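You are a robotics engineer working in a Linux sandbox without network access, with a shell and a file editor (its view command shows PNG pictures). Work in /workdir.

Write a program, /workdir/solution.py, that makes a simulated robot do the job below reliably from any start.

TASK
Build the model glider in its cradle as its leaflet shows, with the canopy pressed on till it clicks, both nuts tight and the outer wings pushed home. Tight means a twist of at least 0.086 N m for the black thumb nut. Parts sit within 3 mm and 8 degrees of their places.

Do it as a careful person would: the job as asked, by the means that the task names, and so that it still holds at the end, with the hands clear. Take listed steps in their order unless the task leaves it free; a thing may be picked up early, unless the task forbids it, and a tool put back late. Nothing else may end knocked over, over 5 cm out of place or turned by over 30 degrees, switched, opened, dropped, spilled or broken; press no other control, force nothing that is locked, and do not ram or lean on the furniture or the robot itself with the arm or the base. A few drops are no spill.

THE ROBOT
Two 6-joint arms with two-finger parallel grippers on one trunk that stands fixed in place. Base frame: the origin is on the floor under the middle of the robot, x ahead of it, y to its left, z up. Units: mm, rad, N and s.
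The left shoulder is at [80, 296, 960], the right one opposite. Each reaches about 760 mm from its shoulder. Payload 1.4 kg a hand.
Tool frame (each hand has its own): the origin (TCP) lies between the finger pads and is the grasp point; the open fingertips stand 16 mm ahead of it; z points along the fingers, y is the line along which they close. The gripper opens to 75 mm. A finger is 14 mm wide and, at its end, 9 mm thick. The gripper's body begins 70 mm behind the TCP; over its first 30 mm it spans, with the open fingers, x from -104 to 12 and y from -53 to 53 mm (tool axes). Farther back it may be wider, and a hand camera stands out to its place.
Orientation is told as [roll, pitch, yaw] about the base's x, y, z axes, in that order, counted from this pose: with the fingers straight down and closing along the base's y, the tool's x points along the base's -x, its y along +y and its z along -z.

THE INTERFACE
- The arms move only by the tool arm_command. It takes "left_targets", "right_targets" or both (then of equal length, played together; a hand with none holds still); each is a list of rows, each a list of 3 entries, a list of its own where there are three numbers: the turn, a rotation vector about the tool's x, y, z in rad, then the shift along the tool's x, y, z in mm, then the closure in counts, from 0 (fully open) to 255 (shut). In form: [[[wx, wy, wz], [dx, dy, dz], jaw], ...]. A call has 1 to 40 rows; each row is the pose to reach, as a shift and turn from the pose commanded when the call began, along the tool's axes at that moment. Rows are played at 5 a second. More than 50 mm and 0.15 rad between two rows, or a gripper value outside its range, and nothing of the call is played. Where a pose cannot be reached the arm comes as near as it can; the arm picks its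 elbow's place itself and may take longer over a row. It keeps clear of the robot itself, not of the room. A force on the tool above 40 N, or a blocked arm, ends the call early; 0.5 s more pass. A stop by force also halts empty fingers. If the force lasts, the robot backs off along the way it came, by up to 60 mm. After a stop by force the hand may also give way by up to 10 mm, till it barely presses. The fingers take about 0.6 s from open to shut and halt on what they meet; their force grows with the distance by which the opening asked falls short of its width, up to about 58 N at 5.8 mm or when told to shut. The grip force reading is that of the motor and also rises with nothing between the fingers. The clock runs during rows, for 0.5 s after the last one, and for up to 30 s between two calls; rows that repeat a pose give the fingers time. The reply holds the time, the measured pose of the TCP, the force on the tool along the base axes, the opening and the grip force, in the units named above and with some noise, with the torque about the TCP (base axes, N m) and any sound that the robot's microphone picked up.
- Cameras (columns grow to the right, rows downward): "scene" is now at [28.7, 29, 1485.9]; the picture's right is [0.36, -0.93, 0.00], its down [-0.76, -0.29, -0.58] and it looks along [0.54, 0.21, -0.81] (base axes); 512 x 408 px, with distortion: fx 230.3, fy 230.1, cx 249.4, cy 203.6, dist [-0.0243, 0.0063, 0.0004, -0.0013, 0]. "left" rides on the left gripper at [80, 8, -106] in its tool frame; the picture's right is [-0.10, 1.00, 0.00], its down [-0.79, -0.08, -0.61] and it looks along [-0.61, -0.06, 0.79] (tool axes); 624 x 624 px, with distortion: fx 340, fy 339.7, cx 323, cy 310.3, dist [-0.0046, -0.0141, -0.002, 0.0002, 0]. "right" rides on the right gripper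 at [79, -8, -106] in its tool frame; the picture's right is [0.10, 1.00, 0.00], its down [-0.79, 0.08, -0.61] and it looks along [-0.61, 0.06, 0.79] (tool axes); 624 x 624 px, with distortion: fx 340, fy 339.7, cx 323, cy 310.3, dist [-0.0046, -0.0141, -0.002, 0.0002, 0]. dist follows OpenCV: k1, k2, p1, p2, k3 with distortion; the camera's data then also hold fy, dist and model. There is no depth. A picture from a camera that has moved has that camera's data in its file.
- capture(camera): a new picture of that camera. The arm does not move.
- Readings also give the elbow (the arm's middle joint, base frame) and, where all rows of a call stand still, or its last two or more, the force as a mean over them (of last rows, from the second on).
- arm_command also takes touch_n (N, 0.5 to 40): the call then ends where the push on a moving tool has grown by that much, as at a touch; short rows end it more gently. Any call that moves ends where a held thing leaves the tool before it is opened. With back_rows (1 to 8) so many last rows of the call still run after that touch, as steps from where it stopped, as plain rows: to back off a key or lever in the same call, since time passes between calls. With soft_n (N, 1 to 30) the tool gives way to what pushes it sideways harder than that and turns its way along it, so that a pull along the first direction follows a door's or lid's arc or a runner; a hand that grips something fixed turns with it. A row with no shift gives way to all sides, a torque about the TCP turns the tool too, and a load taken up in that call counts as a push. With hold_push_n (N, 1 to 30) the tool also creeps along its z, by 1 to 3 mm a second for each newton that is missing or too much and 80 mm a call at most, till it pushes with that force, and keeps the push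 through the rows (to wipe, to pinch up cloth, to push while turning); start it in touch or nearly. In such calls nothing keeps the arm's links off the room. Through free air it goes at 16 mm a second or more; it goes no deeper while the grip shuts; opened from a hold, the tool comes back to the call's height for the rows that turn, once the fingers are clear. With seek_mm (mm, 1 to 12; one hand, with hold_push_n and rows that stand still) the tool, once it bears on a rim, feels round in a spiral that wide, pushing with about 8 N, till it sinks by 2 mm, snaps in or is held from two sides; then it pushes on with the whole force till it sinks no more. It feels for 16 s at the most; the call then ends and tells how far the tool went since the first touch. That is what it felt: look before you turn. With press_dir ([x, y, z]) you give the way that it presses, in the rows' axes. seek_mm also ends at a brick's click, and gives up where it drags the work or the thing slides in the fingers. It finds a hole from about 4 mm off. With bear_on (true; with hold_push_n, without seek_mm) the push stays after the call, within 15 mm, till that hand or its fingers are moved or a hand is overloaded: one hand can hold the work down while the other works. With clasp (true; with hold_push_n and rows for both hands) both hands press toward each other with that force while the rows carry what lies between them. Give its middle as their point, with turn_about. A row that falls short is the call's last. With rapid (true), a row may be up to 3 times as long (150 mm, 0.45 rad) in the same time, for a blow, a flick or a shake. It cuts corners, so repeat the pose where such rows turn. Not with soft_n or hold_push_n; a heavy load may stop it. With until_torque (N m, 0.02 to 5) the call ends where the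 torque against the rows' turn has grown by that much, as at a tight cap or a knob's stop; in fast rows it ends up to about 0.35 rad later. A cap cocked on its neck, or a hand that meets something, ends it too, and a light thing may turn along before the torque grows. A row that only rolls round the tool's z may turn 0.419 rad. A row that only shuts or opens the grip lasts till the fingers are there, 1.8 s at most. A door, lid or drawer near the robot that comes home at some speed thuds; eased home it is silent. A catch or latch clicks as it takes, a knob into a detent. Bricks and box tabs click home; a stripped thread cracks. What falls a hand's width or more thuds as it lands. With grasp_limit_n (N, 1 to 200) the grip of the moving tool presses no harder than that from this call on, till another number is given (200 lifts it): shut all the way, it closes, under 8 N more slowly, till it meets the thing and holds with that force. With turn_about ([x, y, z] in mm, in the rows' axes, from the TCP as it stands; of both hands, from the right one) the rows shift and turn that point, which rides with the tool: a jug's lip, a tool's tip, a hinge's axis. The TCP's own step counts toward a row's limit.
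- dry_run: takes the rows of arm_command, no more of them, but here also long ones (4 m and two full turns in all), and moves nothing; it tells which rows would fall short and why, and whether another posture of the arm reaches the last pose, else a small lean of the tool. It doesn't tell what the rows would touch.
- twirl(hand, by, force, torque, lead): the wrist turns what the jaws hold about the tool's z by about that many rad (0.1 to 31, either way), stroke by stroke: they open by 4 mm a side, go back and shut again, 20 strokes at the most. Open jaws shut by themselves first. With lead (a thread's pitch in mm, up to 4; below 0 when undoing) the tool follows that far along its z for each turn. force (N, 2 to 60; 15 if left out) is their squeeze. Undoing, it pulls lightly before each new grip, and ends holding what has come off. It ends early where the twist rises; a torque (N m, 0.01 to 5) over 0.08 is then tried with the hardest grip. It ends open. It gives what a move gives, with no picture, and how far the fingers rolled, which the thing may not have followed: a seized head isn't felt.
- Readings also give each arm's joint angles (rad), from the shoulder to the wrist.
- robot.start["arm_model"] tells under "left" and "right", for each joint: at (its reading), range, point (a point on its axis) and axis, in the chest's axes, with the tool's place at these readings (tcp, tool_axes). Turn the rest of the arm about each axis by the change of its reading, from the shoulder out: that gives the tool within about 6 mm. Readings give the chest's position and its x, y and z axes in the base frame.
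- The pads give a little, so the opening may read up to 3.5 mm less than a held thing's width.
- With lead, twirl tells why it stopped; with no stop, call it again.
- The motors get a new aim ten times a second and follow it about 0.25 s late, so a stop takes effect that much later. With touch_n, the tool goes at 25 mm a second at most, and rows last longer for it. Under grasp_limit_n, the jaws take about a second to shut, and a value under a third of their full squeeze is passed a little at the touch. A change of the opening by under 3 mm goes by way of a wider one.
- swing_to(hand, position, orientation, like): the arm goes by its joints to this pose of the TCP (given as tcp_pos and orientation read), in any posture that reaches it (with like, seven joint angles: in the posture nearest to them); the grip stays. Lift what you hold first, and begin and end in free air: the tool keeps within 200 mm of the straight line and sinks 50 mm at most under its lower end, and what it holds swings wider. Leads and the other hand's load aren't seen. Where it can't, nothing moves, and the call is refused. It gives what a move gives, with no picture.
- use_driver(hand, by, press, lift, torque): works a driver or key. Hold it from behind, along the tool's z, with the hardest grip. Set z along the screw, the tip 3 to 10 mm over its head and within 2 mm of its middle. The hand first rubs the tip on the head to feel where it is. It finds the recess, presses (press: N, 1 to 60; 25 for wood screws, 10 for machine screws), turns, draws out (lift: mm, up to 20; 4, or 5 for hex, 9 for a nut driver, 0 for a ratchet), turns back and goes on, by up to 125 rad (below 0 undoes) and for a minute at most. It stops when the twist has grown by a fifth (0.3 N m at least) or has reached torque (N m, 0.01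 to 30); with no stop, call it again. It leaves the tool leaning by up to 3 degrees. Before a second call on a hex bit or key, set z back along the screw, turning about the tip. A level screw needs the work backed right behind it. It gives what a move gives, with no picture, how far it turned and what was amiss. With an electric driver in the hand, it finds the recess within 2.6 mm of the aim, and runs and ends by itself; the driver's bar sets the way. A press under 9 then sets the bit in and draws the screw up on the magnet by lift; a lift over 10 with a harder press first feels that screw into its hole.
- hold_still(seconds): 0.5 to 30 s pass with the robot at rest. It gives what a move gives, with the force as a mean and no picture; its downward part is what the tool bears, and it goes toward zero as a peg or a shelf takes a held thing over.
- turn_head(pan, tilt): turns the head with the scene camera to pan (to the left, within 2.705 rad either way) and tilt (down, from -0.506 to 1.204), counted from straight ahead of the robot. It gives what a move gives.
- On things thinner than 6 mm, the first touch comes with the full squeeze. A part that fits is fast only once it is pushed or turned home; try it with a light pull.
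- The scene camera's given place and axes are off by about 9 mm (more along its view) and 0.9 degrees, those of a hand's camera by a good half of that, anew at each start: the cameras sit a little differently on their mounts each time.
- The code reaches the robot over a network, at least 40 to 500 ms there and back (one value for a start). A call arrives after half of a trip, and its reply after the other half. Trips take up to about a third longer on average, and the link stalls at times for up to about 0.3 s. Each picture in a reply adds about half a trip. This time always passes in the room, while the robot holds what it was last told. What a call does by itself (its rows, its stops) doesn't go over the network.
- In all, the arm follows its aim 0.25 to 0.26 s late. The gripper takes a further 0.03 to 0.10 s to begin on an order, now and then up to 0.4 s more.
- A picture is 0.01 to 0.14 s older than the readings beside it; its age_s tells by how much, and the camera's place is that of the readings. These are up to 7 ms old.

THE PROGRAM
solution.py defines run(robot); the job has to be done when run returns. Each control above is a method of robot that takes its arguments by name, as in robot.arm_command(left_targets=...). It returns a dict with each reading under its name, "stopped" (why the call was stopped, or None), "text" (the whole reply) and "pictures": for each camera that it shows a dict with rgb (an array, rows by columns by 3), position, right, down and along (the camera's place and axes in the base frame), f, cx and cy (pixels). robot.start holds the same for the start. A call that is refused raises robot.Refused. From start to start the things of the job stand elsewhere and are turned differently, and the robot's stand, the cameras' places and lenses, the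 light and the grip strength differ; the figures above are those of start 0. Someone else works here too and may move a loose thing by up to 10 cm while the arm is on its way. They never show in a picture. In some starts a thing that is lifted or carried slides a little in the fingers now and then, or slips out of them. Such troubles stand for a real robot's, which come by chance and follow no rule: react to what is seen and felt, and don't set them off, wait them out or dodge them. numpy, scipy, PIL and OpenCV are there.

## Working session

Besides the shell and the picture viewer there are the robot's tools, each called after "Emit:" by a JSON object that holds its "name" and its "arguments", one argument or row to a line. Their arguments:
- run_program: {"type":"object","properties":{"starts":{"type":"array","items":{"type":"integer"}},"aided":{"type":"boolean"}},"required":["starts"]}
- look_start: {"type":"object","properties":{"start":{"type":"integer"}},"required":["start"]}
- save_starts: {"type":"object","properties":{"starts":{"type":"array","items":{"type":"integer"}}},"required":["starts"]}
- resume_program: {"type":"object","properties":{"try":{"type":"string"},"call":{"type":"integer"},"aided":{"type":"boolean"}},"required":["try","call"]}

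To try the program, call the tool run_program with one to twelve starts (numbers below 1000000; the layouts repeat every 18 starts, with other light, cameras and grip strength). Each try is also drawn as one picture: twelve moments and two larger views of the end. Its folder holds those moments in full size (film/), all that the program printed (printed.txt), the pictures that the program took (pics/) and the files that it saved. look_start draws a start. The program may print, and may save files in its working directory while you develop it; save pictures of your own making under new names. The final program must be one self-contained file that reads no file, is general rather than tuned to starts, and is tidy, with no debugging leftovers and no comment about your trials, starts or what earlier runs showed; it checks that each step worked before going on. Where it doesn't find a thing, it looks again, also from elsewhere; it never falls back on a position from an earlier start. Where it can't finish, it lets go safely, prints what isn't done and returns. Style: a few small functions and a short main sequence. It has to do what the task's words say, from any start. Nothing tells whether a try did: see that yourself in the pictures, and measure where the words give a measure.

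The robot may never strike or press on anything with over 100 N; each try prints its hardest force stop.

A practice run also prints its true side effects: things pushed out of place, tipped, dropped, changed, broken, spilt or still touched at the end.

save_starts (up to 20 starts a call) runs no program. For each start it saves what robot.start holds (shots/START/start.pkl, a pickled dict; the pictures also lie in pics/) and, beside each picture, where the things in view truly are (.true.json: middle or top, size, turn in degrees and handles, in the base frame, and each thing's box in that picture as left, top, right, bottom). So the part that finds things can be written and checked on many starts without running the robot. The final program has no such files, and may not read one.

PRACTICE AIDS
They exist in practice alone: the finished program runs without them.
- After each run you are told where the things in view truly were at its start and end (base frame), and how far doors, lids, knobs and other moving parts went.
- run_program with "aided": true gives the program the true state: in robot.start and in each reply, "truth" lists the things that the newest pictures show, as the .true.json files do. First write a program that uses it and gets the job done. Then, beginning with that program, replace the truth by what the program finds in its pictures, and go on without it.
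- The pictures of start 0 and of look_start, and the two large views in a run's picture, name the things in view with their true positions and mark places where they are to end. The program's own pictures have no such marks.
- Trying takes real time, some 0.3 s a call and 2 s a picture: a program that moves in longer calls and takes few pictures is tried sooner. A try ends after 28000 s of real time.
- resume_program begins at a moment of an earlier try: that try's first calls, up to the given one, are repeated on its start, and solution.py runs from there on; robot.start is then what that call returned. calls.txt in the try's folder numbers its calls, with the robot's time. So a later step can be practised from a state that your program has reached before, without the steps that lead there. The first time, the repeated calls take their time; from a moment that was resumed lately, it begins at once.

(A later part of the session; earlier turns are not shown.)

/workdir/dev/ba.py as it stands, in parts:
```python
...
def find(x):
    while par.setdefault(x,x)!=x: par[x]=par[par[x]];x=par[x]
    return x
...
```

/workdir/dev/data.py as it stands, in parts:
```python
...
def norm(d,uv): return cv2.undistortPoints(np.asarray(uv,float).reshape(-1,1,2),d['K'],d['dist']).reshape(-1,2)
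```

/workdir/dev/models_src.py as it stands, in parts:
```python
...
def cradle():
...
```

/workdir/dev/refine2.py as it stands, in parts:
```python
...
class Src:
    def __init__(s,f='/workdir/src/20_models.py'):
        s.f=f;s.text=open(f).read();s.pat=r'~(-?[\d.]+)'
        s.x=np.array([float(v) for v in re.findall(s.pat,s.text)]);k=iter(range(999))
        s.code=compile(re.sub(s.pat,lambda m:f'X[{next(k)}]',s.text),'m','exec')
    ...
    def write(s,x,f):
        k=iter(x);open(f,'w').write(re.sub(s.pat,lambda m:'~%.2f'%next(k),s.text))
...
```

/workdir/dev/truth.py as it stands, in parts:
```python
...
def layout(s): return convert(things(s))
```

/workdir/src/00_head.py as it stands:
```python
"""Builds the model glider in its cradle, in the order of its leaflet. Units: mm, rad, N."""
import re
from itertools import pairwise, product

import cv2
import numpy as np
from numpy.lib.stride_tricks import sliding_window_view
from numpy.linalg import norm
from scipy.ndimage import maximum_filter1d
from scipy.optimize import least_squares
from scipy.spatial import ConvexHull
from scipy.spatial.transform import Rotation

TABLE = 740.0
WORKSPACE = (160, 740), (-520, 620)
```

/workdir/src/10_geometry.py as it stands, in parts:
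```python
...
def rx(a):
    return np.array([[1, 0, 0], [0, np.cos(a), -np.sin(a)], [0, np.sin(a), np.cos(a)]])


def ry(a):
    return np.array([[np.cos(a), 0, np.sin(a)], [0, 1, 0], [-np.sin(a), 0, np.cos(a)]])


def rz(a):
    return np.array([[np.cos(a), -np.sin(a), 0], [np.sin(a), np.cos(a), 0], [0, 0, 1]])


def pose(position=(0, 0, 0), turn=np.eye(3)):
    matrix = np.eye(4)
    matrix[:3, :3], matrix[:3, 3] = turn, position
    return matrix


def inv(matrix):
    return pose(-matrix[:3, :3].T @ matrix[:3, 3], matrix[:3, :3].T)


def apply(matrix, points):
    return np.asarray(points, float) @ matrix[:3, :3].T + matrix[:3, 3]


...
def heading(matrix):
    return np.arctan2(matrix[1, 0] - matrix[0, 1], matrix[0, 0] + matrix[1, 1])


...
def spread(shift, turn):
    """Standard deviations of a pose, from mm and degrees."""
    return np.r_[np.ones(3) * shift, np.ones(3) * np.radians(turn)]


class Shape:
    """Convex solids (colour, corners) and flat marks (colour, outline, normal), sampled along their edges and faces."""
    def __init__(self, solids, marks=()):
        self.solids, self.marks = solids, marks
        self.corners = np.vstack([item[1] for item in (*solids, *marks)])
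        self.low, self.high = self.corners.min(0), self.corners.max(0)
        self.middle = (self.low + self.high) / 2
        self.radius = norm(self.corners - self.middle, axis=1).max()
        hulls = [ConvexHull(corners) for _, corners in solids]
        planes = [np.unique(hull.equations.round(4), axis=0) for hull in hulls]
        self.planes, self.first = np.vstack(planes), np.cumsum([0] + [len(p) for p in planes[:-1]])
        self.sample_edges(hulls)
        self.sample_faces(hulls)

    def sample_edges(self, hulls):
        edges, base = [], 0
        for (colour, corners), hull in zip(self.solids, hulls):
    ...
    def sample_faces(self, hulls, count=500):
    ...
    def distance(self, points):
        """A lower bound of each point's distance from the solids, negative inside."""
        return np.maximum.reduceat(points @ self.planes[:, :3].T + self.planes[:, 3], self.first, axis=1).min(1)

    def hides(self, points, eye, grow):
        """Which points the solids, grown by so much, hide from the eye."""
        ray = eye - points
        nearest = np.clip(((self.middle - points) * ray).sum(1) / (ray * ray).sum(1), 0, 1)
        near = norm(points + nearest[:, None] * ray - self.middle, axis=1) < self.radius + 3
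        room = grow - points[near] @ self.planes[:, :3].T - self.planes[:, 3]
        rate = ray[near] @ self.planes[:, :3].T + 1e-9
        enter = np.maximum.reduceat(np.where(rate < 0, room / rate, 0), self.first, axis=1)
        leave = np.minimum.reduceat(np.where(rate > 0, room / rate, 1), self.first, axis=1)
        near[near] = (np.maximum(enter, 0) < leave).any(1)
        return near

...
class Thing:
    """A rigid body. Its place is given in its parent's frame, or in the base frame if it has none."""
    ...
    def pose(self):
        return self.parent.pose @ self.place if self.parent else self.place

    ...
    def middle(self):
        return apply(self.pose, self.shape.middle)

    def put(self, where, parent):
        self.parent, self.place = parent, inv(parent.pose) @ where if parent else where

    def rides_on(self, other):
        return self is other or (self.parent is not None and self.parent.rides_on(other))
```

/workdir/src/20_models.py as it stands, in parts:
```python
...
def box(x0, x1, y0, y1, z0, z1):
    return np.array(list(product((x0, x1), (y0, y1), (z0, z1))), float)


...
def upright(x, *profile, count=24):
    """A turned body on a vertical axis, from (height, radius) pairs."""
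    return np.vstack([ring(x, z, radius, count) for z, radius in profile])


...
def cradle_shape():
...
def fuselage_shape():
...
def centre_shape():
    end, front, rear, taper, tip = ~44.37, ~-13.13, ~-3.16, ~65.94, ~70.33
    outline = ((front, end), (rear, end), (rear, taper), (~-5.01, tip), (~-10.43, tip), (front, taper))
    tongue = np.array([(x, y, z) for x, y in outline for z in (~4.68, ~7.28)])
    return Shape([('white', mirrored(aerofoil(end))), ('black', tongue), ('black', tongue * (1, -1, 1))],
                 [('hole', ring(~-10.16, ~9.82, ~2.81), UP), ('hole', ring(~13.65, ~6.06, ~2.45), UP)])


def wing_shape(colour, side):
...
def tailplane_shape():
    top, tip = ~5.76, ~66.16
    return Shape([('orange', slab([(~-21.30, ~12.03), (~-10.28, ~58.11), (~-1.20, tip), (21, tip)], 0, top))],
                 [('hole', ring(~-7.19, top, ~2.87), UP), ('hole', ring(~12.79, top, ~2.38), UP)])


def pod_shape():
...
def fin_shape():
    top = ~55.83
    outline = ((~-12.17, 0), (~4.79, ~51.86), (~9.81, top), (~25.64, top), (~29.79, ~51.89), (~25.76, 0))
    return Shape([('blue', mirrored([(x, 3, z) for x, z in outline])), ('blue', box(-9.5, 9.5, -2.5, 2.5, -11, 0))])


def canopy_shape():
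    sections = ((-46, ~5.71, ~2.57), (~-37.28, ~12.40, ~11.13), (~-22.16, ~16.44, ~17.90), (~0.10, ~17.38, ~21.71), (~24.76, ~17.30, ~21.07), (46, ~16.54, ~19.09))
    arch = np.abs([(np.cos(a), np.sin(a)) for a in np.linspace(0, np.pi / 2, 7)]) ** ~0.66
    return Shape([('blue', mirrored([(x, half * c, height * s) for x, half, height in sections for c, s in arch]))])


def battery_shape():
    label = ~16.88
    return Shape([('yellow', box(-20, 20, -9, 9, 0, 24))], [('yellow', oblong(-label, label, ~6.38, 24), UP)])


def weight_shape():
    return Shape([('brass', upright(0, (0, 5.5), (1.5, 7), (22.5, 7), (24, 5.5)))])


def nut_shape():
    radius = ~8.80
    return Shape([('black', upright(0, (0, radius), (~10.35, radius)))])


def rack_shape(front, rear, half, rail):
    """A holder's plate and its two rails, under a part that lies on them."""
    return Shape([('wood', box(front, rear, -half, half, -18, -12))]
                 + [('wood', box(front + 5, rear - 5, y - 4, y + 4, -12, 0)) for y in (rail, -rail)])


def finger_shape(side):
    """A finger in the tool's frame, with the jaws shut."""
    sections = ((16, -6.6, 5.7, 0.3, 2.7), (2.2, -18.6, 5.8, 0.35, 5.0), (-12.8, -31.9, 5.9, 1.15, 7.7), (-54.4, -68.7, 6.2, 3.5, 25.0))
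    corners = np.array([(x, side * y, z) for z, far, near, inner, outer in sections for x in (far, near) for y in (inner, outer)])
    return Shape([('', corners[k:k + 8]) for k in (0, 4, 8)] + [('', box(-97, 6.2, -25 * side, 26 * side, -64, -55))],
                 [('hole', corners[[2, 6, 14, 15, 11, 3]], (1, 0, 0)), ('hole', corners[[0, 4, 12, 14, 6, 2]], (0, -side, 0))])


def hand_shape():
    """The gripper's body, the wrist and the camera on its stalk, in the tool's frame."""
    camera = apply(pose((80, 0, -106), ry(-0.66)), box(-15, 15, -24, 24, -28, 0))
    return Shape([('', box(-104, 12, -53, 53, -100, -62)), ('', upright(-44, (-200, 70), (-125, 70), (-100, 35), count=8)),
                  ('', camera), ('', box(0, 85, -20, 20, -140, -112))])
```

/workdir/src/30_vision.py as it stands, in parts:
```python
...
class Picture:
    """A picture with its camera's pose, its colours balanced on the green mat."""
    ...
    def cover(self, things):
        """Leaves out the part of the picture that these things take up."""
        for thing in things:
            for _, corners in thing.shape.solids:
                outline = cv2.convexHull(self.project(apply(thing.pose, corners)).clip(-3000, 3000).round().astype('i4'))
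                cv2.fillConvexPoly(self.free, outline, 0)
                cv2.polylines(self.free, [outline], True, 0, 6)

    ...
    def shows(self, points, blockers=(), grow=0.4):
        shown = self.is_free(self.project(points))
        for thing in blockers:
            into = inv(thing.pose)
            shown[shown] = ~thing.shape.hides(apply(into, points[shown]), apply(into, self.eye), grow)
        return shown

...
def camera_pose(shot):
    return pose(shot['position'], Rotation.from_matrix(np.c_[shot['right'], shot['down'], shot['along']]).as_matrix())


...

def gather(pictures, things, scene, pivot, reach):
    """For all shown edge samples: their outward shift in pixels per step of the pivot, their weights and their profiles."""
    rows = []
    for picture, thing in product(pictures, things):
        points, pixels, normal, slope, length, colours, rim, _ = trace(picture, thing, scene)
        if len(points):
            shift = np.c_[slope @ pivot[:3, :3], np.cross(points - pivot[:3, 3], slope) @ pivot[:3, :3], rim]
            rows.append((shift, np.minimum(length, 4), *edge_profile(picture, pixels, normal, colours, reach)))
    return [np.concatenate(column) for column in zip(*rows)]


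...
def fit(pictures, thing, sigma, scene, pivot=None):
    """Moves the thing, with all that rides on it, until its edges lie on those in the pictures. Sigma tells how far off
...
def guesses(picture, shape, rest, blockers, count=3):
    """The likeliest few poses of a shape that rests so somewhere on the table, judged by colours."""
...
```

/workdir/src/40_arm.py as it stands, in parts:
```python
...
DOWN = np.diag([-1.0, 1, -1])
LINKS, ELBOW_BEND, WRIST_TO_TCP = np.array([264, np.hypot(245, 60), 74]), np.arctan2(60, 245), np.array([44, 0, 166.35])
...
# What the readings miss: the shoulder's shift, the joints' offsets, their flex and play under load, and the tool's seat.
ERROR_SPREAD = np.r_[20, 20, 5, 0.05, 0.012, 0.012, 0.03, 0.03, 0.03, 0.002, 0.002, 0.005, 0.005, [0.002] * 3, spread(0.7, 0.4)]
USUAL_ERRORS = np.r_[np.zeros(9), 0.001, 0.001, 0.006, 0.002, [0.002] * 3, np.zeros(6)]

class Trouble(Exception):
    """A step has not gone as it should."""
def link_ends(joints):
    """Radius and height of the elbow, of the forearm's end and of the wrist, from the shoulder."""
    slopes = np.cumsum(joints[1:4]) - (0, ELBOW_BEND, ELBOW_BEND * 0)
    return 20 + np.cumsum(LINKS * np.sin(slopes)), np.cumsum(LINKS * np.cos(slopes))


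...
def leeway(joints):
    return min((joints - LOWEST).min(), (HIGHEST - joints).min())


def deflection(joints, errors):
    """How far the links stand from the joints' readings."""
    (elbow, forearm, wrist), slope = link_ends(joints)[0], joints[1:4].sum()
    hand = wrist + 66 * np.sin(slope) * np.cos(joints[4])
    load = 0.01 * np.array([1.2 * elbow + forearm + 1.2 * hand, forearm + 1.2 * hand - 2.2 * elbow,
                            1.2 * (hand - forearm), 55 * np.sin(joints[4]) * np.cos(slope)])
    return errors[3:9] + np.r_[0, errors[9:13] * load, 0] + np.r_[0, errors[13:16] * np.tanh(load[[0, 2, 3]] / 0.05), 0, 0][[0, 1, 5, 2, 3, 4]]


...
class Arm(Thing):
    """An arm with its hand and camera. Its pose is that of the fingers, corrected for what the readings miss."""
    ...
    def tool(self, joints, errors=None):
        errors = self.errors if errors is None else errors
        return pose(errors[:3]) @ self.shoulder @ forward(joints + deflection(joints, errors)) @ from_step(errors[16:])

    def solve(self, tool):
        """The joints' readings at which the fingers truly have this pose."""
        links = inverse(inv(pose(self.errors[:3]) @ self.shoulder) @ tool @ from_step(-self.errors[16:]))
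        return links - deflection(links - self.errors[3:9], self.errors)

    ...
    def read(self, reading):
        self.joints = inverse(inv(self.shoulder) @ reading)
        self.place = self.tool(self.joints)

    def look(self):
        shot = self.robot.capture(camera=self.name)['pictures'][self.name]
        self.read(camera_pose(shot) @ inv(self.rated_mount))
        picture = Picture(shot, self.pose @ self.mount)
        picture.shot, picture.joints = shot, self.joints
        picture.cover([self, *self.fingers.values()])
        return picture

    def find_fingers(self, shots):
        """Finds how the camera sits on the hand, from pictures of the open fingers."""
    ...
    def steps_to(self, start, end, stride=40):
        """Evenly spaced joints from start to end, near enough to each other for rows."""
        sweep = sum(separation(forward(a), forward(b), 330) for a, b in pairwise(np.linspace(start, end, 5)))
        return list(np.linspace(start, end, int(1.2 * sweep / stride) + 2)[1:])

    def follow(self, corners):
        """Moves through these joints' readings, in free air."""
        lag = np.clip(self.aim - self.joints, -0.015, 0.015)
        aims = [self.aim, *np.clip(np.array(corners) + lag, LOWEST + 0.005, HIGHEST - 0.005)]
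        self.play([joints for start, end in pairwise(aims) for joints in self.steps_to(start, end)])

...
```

```bash
cd /workdir; python3 - <<'E'
t=open('src/40_arm.py').read()
t=t.replace("[0.002] * 3, spread(0.7, 0.4)]","[0.002] * 4, spread(0.7, 0.4)]").replace("0.006, 0.002, [0.002] * 3, np.zeros(6)]","0.005, 0.002, [0.002] * 4, np.zeros(6)]")
t=t.replace("(0, ELBOW_BEND, ELBOW_BEND * 0)","(0, ELBOW_BEND, 0)")
t=t.replace("errors[3:9] + np.r_[0, errors[9:13] * load, 0] + np.r_[0, errors[13:16] * np.tanh(load[[0, 2, 3]] / 0.05), 0, 0][[0, 1, 5, 2, 3, 4]]","errors[3:9] + np.r_[0, errors[9:13] * load + errors[13:17] * np.tanh(load / 0.05), 0]")
t=t.replace("errors[16:]","errors[17:]")
open('src/40_arm.py','w').write(t)
t=open('src/10_geometry.py').read()
t=t.replace("""        self.sample_faces(hulls)

""","""        self.sample_faces(hulls)
        self.probes = np.vstack([self.corners, self.points[::2], self.skin])

""",1)
t=t.replace("""    def hides(self""","""    def gap(self, points, most):
        \"\"\"How near the points come to the solids, if nearer than the most.\"\"\"
        near = points[((points > self.low - most) & (points < self.high + most)).all(1)]
        return min(self.distance(near).min(), most) if len(near) else most

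    def hides(self""")
open('src/10_geometry.py','w').write(t)
t=open('src/20_models.py').read()
t=t.replace("""    return Shape([('', box(-104, 12, -53, 53, -100, -62)), ('', upright(-44, (-200, 70), (-125, 70), (-100, 35), count=8)),
                  ('', camera), ('', box(0, 85, -20, 20, -140, -112))])""","""    return Shape([('black', box(-104, 12, -53, 53, -100, -62)), ('', upright(-44, (-200, 70), (-125, 70), (-100, 35), count=8)),
                  ('black', camera), ('', box(0, 85, -20, 20, -140, -112))])""")
t=t.replace("""def finger_shape""","""def trestle_shape():
    \"\"\"The fuselage's holder, under the fuselage.\"\"\"
    cheeks = [box(x, x + 20, y, y + 8, 0, 16) for x, y in product((-60, 36), (-26, 18))]
    return Shape([('wood', block) for block in (box(-61, 189, -26, 26, -16, 0), box(165, 189, -15, 15, 0, 16), *cheeks)])


def finger_shape""")
open('src/20_models.py','w').write(t)
t=open('src/30_vision.py').read()
t=t.replace("""            for _, corners in thing.shape.solids:
""","""            for _, corners in thing.shape.solids[:1 if thing.name in ('left', 'right') else None]:
""")
open('src/30_vision.py','w').write(t)
t=open('src/00_head.py').read()
t=t.replace("import re\n","import re\nfrom collections import namedtuple\n")
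open('src/00_head.py','w').write(t)
E
cat > src/45_parts.py <<'E'
# ---------------------------------------------------------------- the parts, how to hold them and where they go

Grip = namedtuple('Grip', 'tool width cost')
ACROSS, ALONG, AROUND = np.radians([0, 180]), np.radians([90, 270]), np.radians(np.arange(0, 360, 15))


def grips(width, spots, yaws, cost=0.0):
    """Poses of the tool in a part's frame, at all tilts about the line of closing. A spot gives the
    pads' x and y and the height of the fingertips."""
    found = []
    for (x, y, floor), yaw, tilt in product(spots, yaws, np.radians(np.arange(-45, 71, 5))):
        height = floor + 5 * np.cos(tilt) + 6 * abs(np.sin(tilt))
        found.append(Grip(pose((x, y, height), rz(yaw) @ ry(-tilt) @ DOWN) @ pose((0, 0, -11)), width, cost + tilt ** 2))
    return found


def plate_grips(chord):
    """For a flat part that lies on two rails: by its chord, square or askew."""
    found = []
    for skew, (y, floor), side in product(np.radians([0, 10, -10, 20, -20, 30, -30]), ((0, -3), (17, -3), (30, 0.7), (40, -3)), (1, -1)):
        width = chord * np.cos(skew) + 13 * abs(np.sin(skew))
        found += grips(width, [(0, side * y, floor)], ALONG + skew, 30 * skew ** 2 + 3 * abs(skew) + 0.01 * y + 0.5 * (floor > 0))
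    return found


class Part(Thing):
    """A part of the glider. Its seat is its place on the body that takes it; turned about the vertical by any of its
    turns, it looks the same. It rests on its holder, if it has one, at the given height."""

    def __init__(self, name, shape, grips, body, seat, turns=(0,), holder=None, height=0):
        super().__init__(name, shape)
        self.grips, self.body, self.seat, self.turns = grips, body, pose(seat), [pose(turn=rz(turn)) for turn in turns]
        self.holder, self.rest = holder and Thing(name + "'s holder", holder), pose((0, 0, TABLE + height))

    @property
    def goal(self):
        return self.body.pose @ self.seat


def glider_parts(cradle):
    fuselage = Part('fuselage', fuselage_shape(), grips(35.7, [(20, 0, 13)], ACROSS) + grips(35.7, [(-5, 0, 13), (-25, 0, 13)], ACROSS, 0.5),
                    cradle, (4.6, 0, 29.8), holder=trestle_shape(), height=16)
    centre = Part('wing centre', centre_shape(), plate_grips(56), fuselage, (29.5, 0, 45.7), holder=rack_shape(-41, 130, 50, 30), height=18)
    parts = [fuselage, centre,
             Part('battery', battery_shape(), grips(18, [(0, 0, 16.5)], ACROSS), fuselage, (-34.65, 0, 14.5), ACROSS),
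             Part('weight', weight_shape(), grips(14, [(0, 0, 16.5)], AROUND), fuselage, (-68.6, 0, 14.5), AROUND),
             Part('canopy', canopy_shape(), grips(34.7, [(8, 0, 2.5)], ACROSS), fuselage, (-50.2, 0, 29.8)),
             Part('tailplane', tailplane_shape(), plate_grips(42.3), fuselage, (182.25, 0, 31.5), holder=rack_shape(-128, 43, 50, 30), height=18),
             Part('fin', fin_shape(), grips(6, [(8, 0, 22), (12, 0, 35)], ACROSS), fuselage, (216.9, 0, 31.5),
                  holder=Shape([('wood', box(-25, 25, -19, 101, -20, 0))]), height=20),
             Part('pod', pod_shape(), grips(18.3, [(-1, 0, 42)], ACROSS), fuselage, (74.1, 0, 33.7))]
    for name, seat in (('wing nut', (19.3, 0, 55.7)), ('tail nut', (175.05, 0, 37.3))):
        parts.append(Part(name, nut_shape(), grips(17.6, [(0, 0, 2.5)], AROUND), fuselage, seat, AROUND))
    for colour, side in (('green', 1), ('red', -1)):
        holder = Shape([('wood', box(-30, 30, side * y0, side * y1, -18, top)) for y0, y1, top in ((13, 133, -12), (19, 27, 0), (119, 127, 0))])
        spots = [(0, side * y, -4) for y in (50, 70, 90)]
        parts.append(Part(colour + ' wing', wing_shape(colour, side), grips(55, spots, ALONG), centre, (0, side * 44.4, 0), holder=holder, height=18))
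    return {part.name: part for part in parts}


def fixtures(cradle):
    """What the hands keep clear of besides the parts: the leaflet, the other kits on the table, and the robot's trunk."""
    blocks = {'leaflet': apply(pose((227, 0, 0), ry(0.64)), box(0, 60, -135, 255, 0, 340)), 'other kits': box(-130, 300, 480, 800, 0, 55)}
    found = [Thing(name, Shape([('white', block)]), cradle.pose) for name, block in blocks.items()]
    return [*found, Thing('trunk', Shape([('black', box(-200, 115, -380, 380, 600, 1060))]), pose())]
E
cat > src/50_bench.py <<'E'
# ---------------------------------------------------------------- the bench: what is where, and ways between

SURE = 0.62
SIGHT = np.array([-0.22, 0, 0.975])
Plan = namedtuple('Plan', 'cost arm grip goal')


def gaps(bodies, obstacles, most):
    """How near shapes at poses come to the table and to each obstacle."""
    found = np.full(1 + len(obstacles), float(most))
    for shape, where in bodies:
        found[0] = min(found[0], apply(where, shape.corners)[:, 2].min() - TABLE)
        for k, thing in enumerate(obstacles, 1):
            between = inv(thing.pose) @ where
            if thing.shape.gap(apply(between, shape.middle)[None], shape.radius + most) < shape.radius + most:
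                found[k] = min(found[k], thing.shape.gap(apply(between, shape.probes), most), shape.gap(apply(inv(between), thing.shape.probes), most))
    return found


def hand_at(arm, tool, width):
    return [(arm.shape, tool)] + [(finger.shape, tool @ pose((0, side * width / 2, 0))) for side, finger in arm.fingers.items()]


def levelled(where):
    return pose(where[:3, 3], rz(heading(where)))


class Bench:
    """The robot's arms and all that is known to be on the table."""

    def __init__(self, robot):
        self.robot = robot
        self.arms = [Arm(robot, 'left', 1), Arm(robot, 'right', -1)]
        self.cradle = Thing('cradle', cradle_shape())
        self.parts, self.fixtures = glider_parts(self.cradle), []

    @property
    def things(self):
        holders = [part.holder for part in self.parts.values() if part.holder]
        return [thing for thing in (self.cradle, *self.parts.values(), *holders) if thing.place is not None]

    def obstacles(self, *ignored):
        return [thing for thing in self.things if not any(thing.rides_on(other) for other in ignored)] + self.fixtures

    def clearance(self, arm, joints):
        tool = arm.tool(joints)
        load = [(arm.load.shape, tool @ arm.load.place)] if arm.load else []
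        return gaps(hand_at(arm, tool, arm.width) + load, self.obstacles(arm), 25).min()

    def travel(self, arm, end):
        """Takes the arm to these joints by the lowest clear way, with the other arm out of it."""
        for other in self.arms:
            if other is not arm and abs(other.joints - self.parking(other)).max() > 0.1 and not other.load:
                self.travel_alone(other, self.parking(other))
        self.travel_alone(arm, end)

    def travel_alone(self, arm, end):
        wanted, ways = min(self.clearance(arm, arm.joints), self.clearance(arm, end)) - 2, []
        for lift in np.outer((0, 0.08, 0.16, 0.28, 0.45), (0, 1, 0, 0, 0, 0)):
            corners = [arm.joints - lift, end - lift, end] if lift.any() else [end]
            path = [joints for start, stop in pairwise([arm.joints, *corners]) for joints in arm.steps_to(start, stop, 30)]
            ways.append((min(self.clearance(arm, joints) for joints in path), corners))
            if ways[-1][0] >= wanted:
                break
        clear, corners = max(ways, key=lambda way: way[0])
        if clear < min(wanted, 4):
            raise Trouble(f'no clear way for the {arm.name} arm')
        arm.follow(corners)

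    @staticmethod
    def parking(arm):
        return np.array([arm.side * 0.9, 0.0, 1.6, 1.3, 0, 0])

    def views(self, arm, point, distance):
        """Joints at which the camera has the point in the open part of its picture, the plainest views first."""
        azimuth, found = np.arctan2(*(point - arm.shoulder[:3, 3])[1::-1]), []
        for turn, lean, tilt in product(np.radians([0, 40, -40, 80, -80]), np.radians([0, 20, -20, 40, -40]), np.radians(np.arange(-15, 61, 15))):
            tool = pose(point, rz(azimuth + turn) @ rx(lean) @ ry(-tilt) @ DOWN) @ pose(-arm.mount[:3, 3] - distance * SIGHT)
            joints = arm.solve(tool)
            if leeway(joints) > 0.15 and tool[2, 3] > TABLE + 130 and self.clearance(arm, joints) >= 25:
                found.append((tilt ** 2 + lean ** 2 + 0.2 * turn ** 2, joints))
        return [joints for _, joints in sorted(found, key=lambda view: view[0])]

    def search(self, picture, thing, rest, sigma):
        """Looks for the thing all over a picture. Returns how sure the best find is, and its pose."""
        others, finds = [other for other in self.things if not other.rides_on(thing)], [(0, None)]
        for guess in guesses(picture, thing.shape, rest, others):
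            trial = Thing(thing.name, thing.shape, guess)
            for scale in (1, 0.5):
                support = fit([picture], trial, sigma * scale, [trial, *others], pose(trial.middle, rz(heading(guess))))
            shown = picture.shows(apply(trial.pose, thing.shape.skin), others).mean()
            if shown > 0.5 and all(other.shape.gap(trial.middle[None], 3) > 2 for other in others if 'holder' not in other.name):
                finds.append((support, trial.pose))
        return max(finds, key=lambda find: find[0])

    def find_cradle(self):
        shot = self.robot.start['pictures']['scene']
        for pan in (0, 0.4, -0.4, None):
            support, where = self.search(Picture(shot, camera_pose(shot)), self.cradle, pose((0, 0, TABLE)), spread((6, 6, 1), (0.5, 0.5, 3)))
            if support > 0.7:
                self.cradle.place = pose((*where[:2, 3], TABLE), rz(heading(where)))
                self.fixtures = fixtures(self.cradle)
                return
            if pan is None:
                raise Trouble('the cradle was not found')
            for arm in self.arms:
                self.travel_alone(arm, self.parking(arm))
            self.robot.turn_head(pan=pan, tilt=1.0)
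            shot = self.robot.capture(camera='scene')['pictures']['scene']

    def calibrate(self, arm):
        """Looks at the cradle from very different postures, to learn how far the arm's readings are off."""
        home, shots = self.cradle.pose, [self.robot.start['pictures'][arm.name]]
        arm.find_fingers(shots)
        views = self.views(arm, self.cradle.middle, 290)
        visited = [views[0]]
        while len(arm.sightings) < 6:
            if len(visited) > 12:
                raise Trouble(f'the {arm.name} camera does not make out the cradle')
            self.travel(arm, visited[-1])
            picture = arm.look()
            shots.append(picture.shot)
            finds, unsure = [], 0.5 ** len(arm.sightings)
            for guess in [home, *(guesses(picture, self.cradle.shape, pose((0, 0, TABLE)), [], 2) if unsure > 0.3 else [])]:
                trial = Thing('cradle', self.cradle.shape, guess)
                for sigma in (spread(3 + 9 * unsure, 0.5 + 2 * unsure), spread(2, 0.7)):
                    support = fit([picture], trial, sigma, [trial])
                finds.append((support, trial.pose))
            support, where = max(finds, key=lambda find: find[0])
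            if support > SURE:
                arm.sightings.append((picture.joints, inv(picture.camera) @ where))
                arm.calibrate(home)
            visited.append(max(views, key=lambda view: min(norm((view - old) * (1, 1, 1, 1, 1.5, 0.6)) for old in visited)))
        arm.find_fingers(shots)
        arm.calibrate(home)

    def spot(self, picture, part):
        """Looks for a loose part all over a picture, and notes where it is."""
        support, where = self.search(picture, part, part.rest, spread((4, 4, 1), (0.3, 0.3, 5)))
        if support > SURE:
            part.put(where, None)
            if part.holder:
                part.holder.place = where
        return support > SURE

    def survey(self, wanted):
        """Looks over the table, from one place after another, until the parts are found."""
        for part in wanted:
            part.put(None, None)
        spots = [(80, -170), (80, 140), (60, 330), (60, -300), (0, 0), (190, 280), (190, -200), (-50, 230), (-50, -180)]
        for choice, (x, y) in product((0, 4), spots):
            point = apply(self.cradle.pose, (x, y, 0))
            arm = self.arms[int(point[1] < 0)]
            for view in self.views(arm, point, 330)[choice:choice + 1]:
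                self.travel(arm, view)
                picture = arm.look()
                wanted = [part for part in wanted if not self.spot(picture, part)]
            if not wanted:
                return
        raise Trouble('not found: ' + ', '.join(part.name for part in wanted))

    def crowding(self, arm, grip, part, where, way):
        """A cost for how near the hand comes to things, on its way to the part at this pose."""
        obstacles = [*self.obstacles(part), Thing(part.name, part.shape, where)]
        found = np.array([gaps(hand_at(arm, pose(shift) @ where @ grip.tool, grip.width + 10), obstacles, 10) for shift in way]).min(0)
        return np.inf if found.min() < 0.4 else (np.maximum(10 - found, 0) ** 2).sum() / 100

    def strain(self, arm, grip, where, way):
        """A cost for how near the joints come to their limits."""
        least = min(leeway(arm.solve(pose(shift) @ where @ grip.tool)) for shift in (way[0], way[-1]))
        return np.inf if least < 0.04 else 0.1 / least

    def plan(self, part, start, goals, entry=None, arms=None):
        """The best arm and grip with which the part can be taken at the start and set down at one of the goals."""
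        lift = [(0, 0, height) for height in (0, 8, 20, 45)]
        entry, options, best = entry or lift, [], Plan(np.inf, None, None, None)
        for arm, grip in product(arms or self.arms, part.grips):
            cost = grip.cost + self.strain(arm, grip, start, lift)
            if cost < np.inf:
                options += [Plan(cost + self.strain(arm, grip, goal, entry), arm, grip, goal) for goal in goals]
        known = {}
        for option in sorted(options, key=lambda option: option.cost):
            if option.cost + 1.0 >= best.cost:
                break
            cost = option.cost
            for where, way in ((start, lift), (option.goal, entry)):
                key = option.arm.name, way is lift and where is start, (where @ option.grip.tool).round(2).tobytes()
                if key not in known and cost < np.inf:
                    known[key] = self.crowding(option.arm, option.grip, part, where, way)
                cost += known.get(key, np.inf)
            best = min(best, option._replace(cost=cost), key=lambda plan: plan.cost)
        return best if best.arm else None
E
cat > /tmp/p1.py <<'E'
import sys,time,pickle; sys.path.insert(0,'/workdir/dev')
import lib,truth,numpy as np,types
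L=lib.load(50);CR=pickle.load(open('/tmp/cr.pkl','rb'))
MAP={'fuselage':'fuselage','battery':'battery','weight':'weight','canopy':'canopy','tailplane':'tailplane','wing centre':'centre','wing nut':'nut','tail nut':'nut2','fin':'fin','pod':'pod','green wing':'green','red wing':'red'}
def bench(s):
    B=L.Bench(types.SimpleNamespace(start=pickle.load(open(f'/workdir/shots/{s}/start.pkl','rb'))));T=truth.layout(s)
    c=CR[s][:2,3];B.cradle.place=L.pose([round((c[0]-6)/50)*50+4,round((c[1]+65)/50)*50-65,740]);B.fixtures=L.fixtures(B.cradle)
    for k,v in MAP.items():
        p=B.parts[k];p.place=T[v].copy();p.place[2,3]=p.rest[2,3]
        if p.holder: p.holder.place=p.place
    return B
def desc(P,part):
    if not P: return 'NONE'
    T=P.goal@P.grip.tool;G=P.grip.tool;y=G[:3,1]
    return '%s c%.1f t%.0f y%.0f'%(P.arm.name[0],P.cost,np.degrees(np.arcsin(G[2,0]*-1)),np.degrees(np.arctan2(-T[0,1],T[1,1])))+(' @%.0f'%L.apply(G,[0,0,11])[1] if part.holder and part.rest[2,3]==758 else '')
if __name__=='__main__':
  for s in eval(sys.argv[1]):
    B=bench(s);o=[];t0=time.time()
    for k in MAP:
        p=B.parts[k];entry=[(0,np.sign(p.seat[1,3])*d,h) for d,h in ((0,0),(0,20),(32,0),(32,30))] if k.endswith(' wing') else None
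        P=B.plan(p,p.pose,[p.goal@t for t in p.turns],entry);o.append(k[:6]+':'+desc(P,p));p.put(p.goal,p.body)
    print(s,B.cradle.pose[:2,3].astype(int),'%.0fs'%(time.time()-t0),' | '.join(o),flush=True)
E
(python3 /tmp/p1.py "range(0,18,2)" > /tmp/o1 2>&1 &  python3 /tmp/p1.py "range(1,18,2)" > /tmp/o2 2>&1; wait); sort -n /tmp/o1 /tmp/o2
```

```text
0 [454 135] 42s fusela:r c1.5 t45 y-0 | batter:l c1.9 t20 y-0 | weight:l c1.9 t25 y-0 | canopy:l c1.7 t15 y-0 | tailpl:l c9.6 t50 y-70 @-30 | wing c:r c2.8 t40 y90 @-40 | wing n:l c1.8 t25 y-60 | tail n:l c2.3 t35 y-0 | fin:NONE | pod:NONE | green :l c1.2 t-0 y-90 @50 | red wi:r c0.9 t20 y90 @-90
1 [454  85] 35s fusela:r c1.3 t35 y-0 | batter:l c1.8 t-0 y-0 | weight:l c1.9 t25 y0 | canopy:NONE | tailpl:l c10.8 t55 y-70 @-30 | wing c:r c2.7 t40 y90 @-40 | wing n:l c1.9 t25 y-60 | tail n:l c2.5 t40 y-15 | fin:NONE | pod:NONE | green :l c0.8 t5 y-90 @90 | red wi:r c0.8 t15 y90 @-90
2 [454 -65] 34s fusela:r c1.0 t15 y-0 | batter:r c1.6 t20 y-0 | weight:l c1.9 t30 y-0 | canopy:l c1.7 t20 y-0 | tailpl:r c9.0 t50 y70 @-30 | wing c:r c2.9 t35 y90 @-40 | wing n:l c2.0 t30 y-60 | tail n:l c3.2 t50 y-45 | fin:NONE | pod:l c1.4 t45 y-0 | green :l c0.8 t15 y-90 @90 | red wi:r c0.8 t5 y90 @-90
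3 [454  35] 26s fusela:r c1.1 t25 y-0 | batter:l c1.6 t20 y-0 | weight:l c1.9 t25 y0 | canopy:l c2.0 t5 y-0 | tailpl:NONE | wing c:r c2.6 t40 y90 @-40 | wing n:l c2.1 t35 y-60 | tail n:l c2.6 t45 y-45 | fin:NONE | pod:l c1.0 t30 y-0 | green :l c1.0 t5 y-90 @50 | red wi:r c0.8 t10 y90 @-90
4 [404  35] 57s fusela:r c1.0 t15 y-0 | batter:l c1.5 t10 y-0 | weight:l c1.9 t25 y-0 | canopy:l c2.8 t-10 y-0 | tailpl:r c5.8 t50 y80 @-30 | wing c:r c2.6 t35 y90 @-40 | wing n:l c1.9 t15 y-45 | tail n:r c3.8 t40 y30 | fin:NONE | pod:NONE | green :l c0.9 t5 y-90 @50 | red wi:r c0.8 t10 y90 @-90
5 [404  85] 48s fusela:r c1.1 t25 y-0 | batter:l c1.6 t5 y-0 | weight:l c1.9 t25 y-0 | canopy:NONE | tailpl:l c7.3 t40 y-80 @-30 | wing c:l c2.9 t25 y-90 @40 | wing n:l c1.9 t25 y-60 | tail n:l c2.2 t30 y-0 | fin:l c4.7 t35 y-0 | pod:l c0.9 t20 y-0 | green :l c0.9 t5 y-90 @50 | red wi:r c0.8 t10 y90 @-90
6 [404 135] 72s fusela:r c1.3 t35 y-0 | batter:l c2.0 t5 y-0 | weight:l c2.0 t5 y-0 | canopy:NONE | tailpl:l c8.9 t50 y-70 @-30 | wing c:r c2.8 t35 y90 @-40 | wing n:l c1.8 t10 y-75 | tail n:l c2.1 t25 y-15 | fin:l c1.2 t35 y-0 | pod:NONE | green :l c1.2 t-0 y-90 @70 | red wi:r c0.8 t15 y90 @-90
7 [454  35] 55s fusela:r c1.1 t25 y-0 | batter:l c1.6 t20 y-0 | weight:l c2.1 t30 y-0 | canopy:l c1.6 t15 y-0 | tailpl:NONE | wing c:r c2.7 t40 y90 @-40 | wing n:l c2.0 t35 y-60 | tail n:l c2.6 t45 y-45 | fin:NONE | pod:NONE | green :l c0.9 t5 y-90 @70 | red wi:r c0.8 t10 y90 @-90
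8 [454  35] 58s fusela:r c1.1 t25 y-0 | batter:r c2.6 t40 y-0 | weight:l c1.9 t30 y-0 | canopy:l c1.6 t15 y-0 | tailpl:NONE | wing c:r c2.7 t40 y90 @-40 | wing n:l c1.9 t25 y-60 | tail n:l c3.4 t45 y-45 | fin:l c2.0 t55 y-0 | pod:l c1.1 t35 y-0 | green :l c0.8 t5 y-90 @90 | red wi:r c0.8 t10 y90 @-90
9 [404 -15] 76s fusela:r c1.2 t10 y-0 | batter:l c1.6 t10 y-0 | weight:l c1.9 t25 y-0 | canopy:l c1.8 t5 y-0 | tailpl:r c5.9 t45 y80 @-30 | wing c:r c2.7 t35 y90 @-40 | wing n:l c1.9 t25 y-60 | tail n:l c2.5 t40 y-45 | fin:NONE | pod:l c0.9 t25 y-0 | green :l c0.7 t5 y-90 @90 | red wi:r c0.8 t5 y90 @-70
10 [404 135] 56s fusela:r c1.6 t30 y-0 | batter:l c1.5 t10 y-0 | weight:l c2.0 t30 y-0 | canopy:NONE | tailpl:l c5.9 t35 y-80 @30 | wing c:r c2.8 t35 y90 @-40 | wing n:l c1.8 t25 y-60 | tail n:l c2.1 t25 y-15 | fin:l c1.6 t35 y-0 | pod:NONE | green :l c0.7 t-0 y90 @90 | red wi:l c1.0 t15 y-90 @-50
11 [404 -15] 52s fusela:r c1.0 t15 y-0 | batter:l c1.5 t10 y-0 | weight:l c2.0 t25 y-0 | canopy:l c1.6 t15 y-0 | tailpl:r c5.9 t45 y80 @-30 | wing c:r c2.7 t35 y90 @-40 | wing n:l c1.8 t25 y-60 | tail n:l c2.5 t40 y-45 | fin:NONE | pod:NONE | green :l c0.7 t5 y-90 @90 | red wi:r c0.8 t5 y90 @-70
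12 [454 -65] 32s fusela:r c1.1 t20 y-0 | batter:l c1.7 t20 y-0 | weight:l c1.9 t25 y0 | canopy:l c4.2 t10 y-0 | tailpl:r c9.1 t55 y70 @30 | wing c:r c2.7 t35 y90 @-40 | wing n:l c1.9 t30 y-60 | tail n:l c3.2 t50 y-45 | fin:NONE | pod:NONE | green :l c0.8 t15 y-90 @90 | red wi:r c0.9 t5 y90 @-70
13 [404 -15] 40s fusela:r c1.2 t10 y-0 | batter:l c1.5 t10 y-0 | weight:l c1.9 t25 y-0 | canopy:l c1.7 t10 y-0 | tailpl:l c6.9 t55 y-80 @-30 | wing c:r c3.1 t15 y90 @40 | wing n:l c1.8 t25 y-60 | tail n:l c2.5 t45 y-45 | fin:NONE | pod:NONE | green :l c0.7 t5 y-90 @90 | red wi:r c0.7 t5 y90 @-90
14 [354 -65] 92s fusela:r c1.1 t10 y-0 | batter:l c1.6 t10 y-0 | weight:l c1.9 t30 y-0 | canopy:r c1.6 t15 y-0 | tailpl:r c2.8 t40 y90 @-40 | wing c:r c2.7 t20 y90 @40 | wing n:l c1.9 t25 y-60 | tail n:l c2.4 t35 y-30 | fin:r c1.1 t35 y-0 | pod:l c1.1 t25 y-0 | green :l c0.7 t5 y-90 @90 | red wi:r c1.0 t-0 y90 @-50
15 [354 -15] 59s fusela:r c1.0 t15 y-0 | batter:l c1.7 t5 y-0 | weight:l c1.9 t25 y-0 | canopy:NONE | tailpl:r c2.8 t40 y90 @-17 | wing c:r c2.7 t35 y90 @-40 | wing n:l c1.8 t10 y-75 | tail n:l c3.4 t45 y-45 | fin:r c1.3 t40 y-0 | pod:r c1.0 t25 y-0 | green :l c0.8 t5 y-90 @70 | red wi:r c0.9 t5 y90 @-50
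16 [354 -15] 65s fusela:r c1.0 t15 y-0 | batter:l c1.5 t10 y-0 | weight:l c1.9 t25 y-0 | canopy:r c2.0 t20 y-0 | tailpl:r c2.8 t40 y90 @-17 | wing c:r c2.7 t35 y90 @-40 | wing n:l c1.8 t25 y-60 | tail n:l c2.4 t30 y-15 | fin:NONE | pod:l c1.0 t20 y-0 | green :l c0.9 t5 y-90 @50 | red wi:r c0.9 t5 y90 @-50
17 [454 -65] 68s fusela:r c1.0 t15 y-0 | batter:l c1.9 t25 y-0 | weight:r c1.9 t30 y-0 | canopy:l c1.7 t20 y-0 | tailpl:r c9.1 t50 y70 @-30 | wing c:r c2.9 t25 y90 @40 | wing n:l c2.0 t30 y-60 | tail n:r c2.7 t40 y30 | fin:r c1.8 t55 y-0 | pod:l c1.6 t45 y-0 | green :l c0.8 t15 y-90 @90 | red wi:r c0.9 t5 y90 @-70
```

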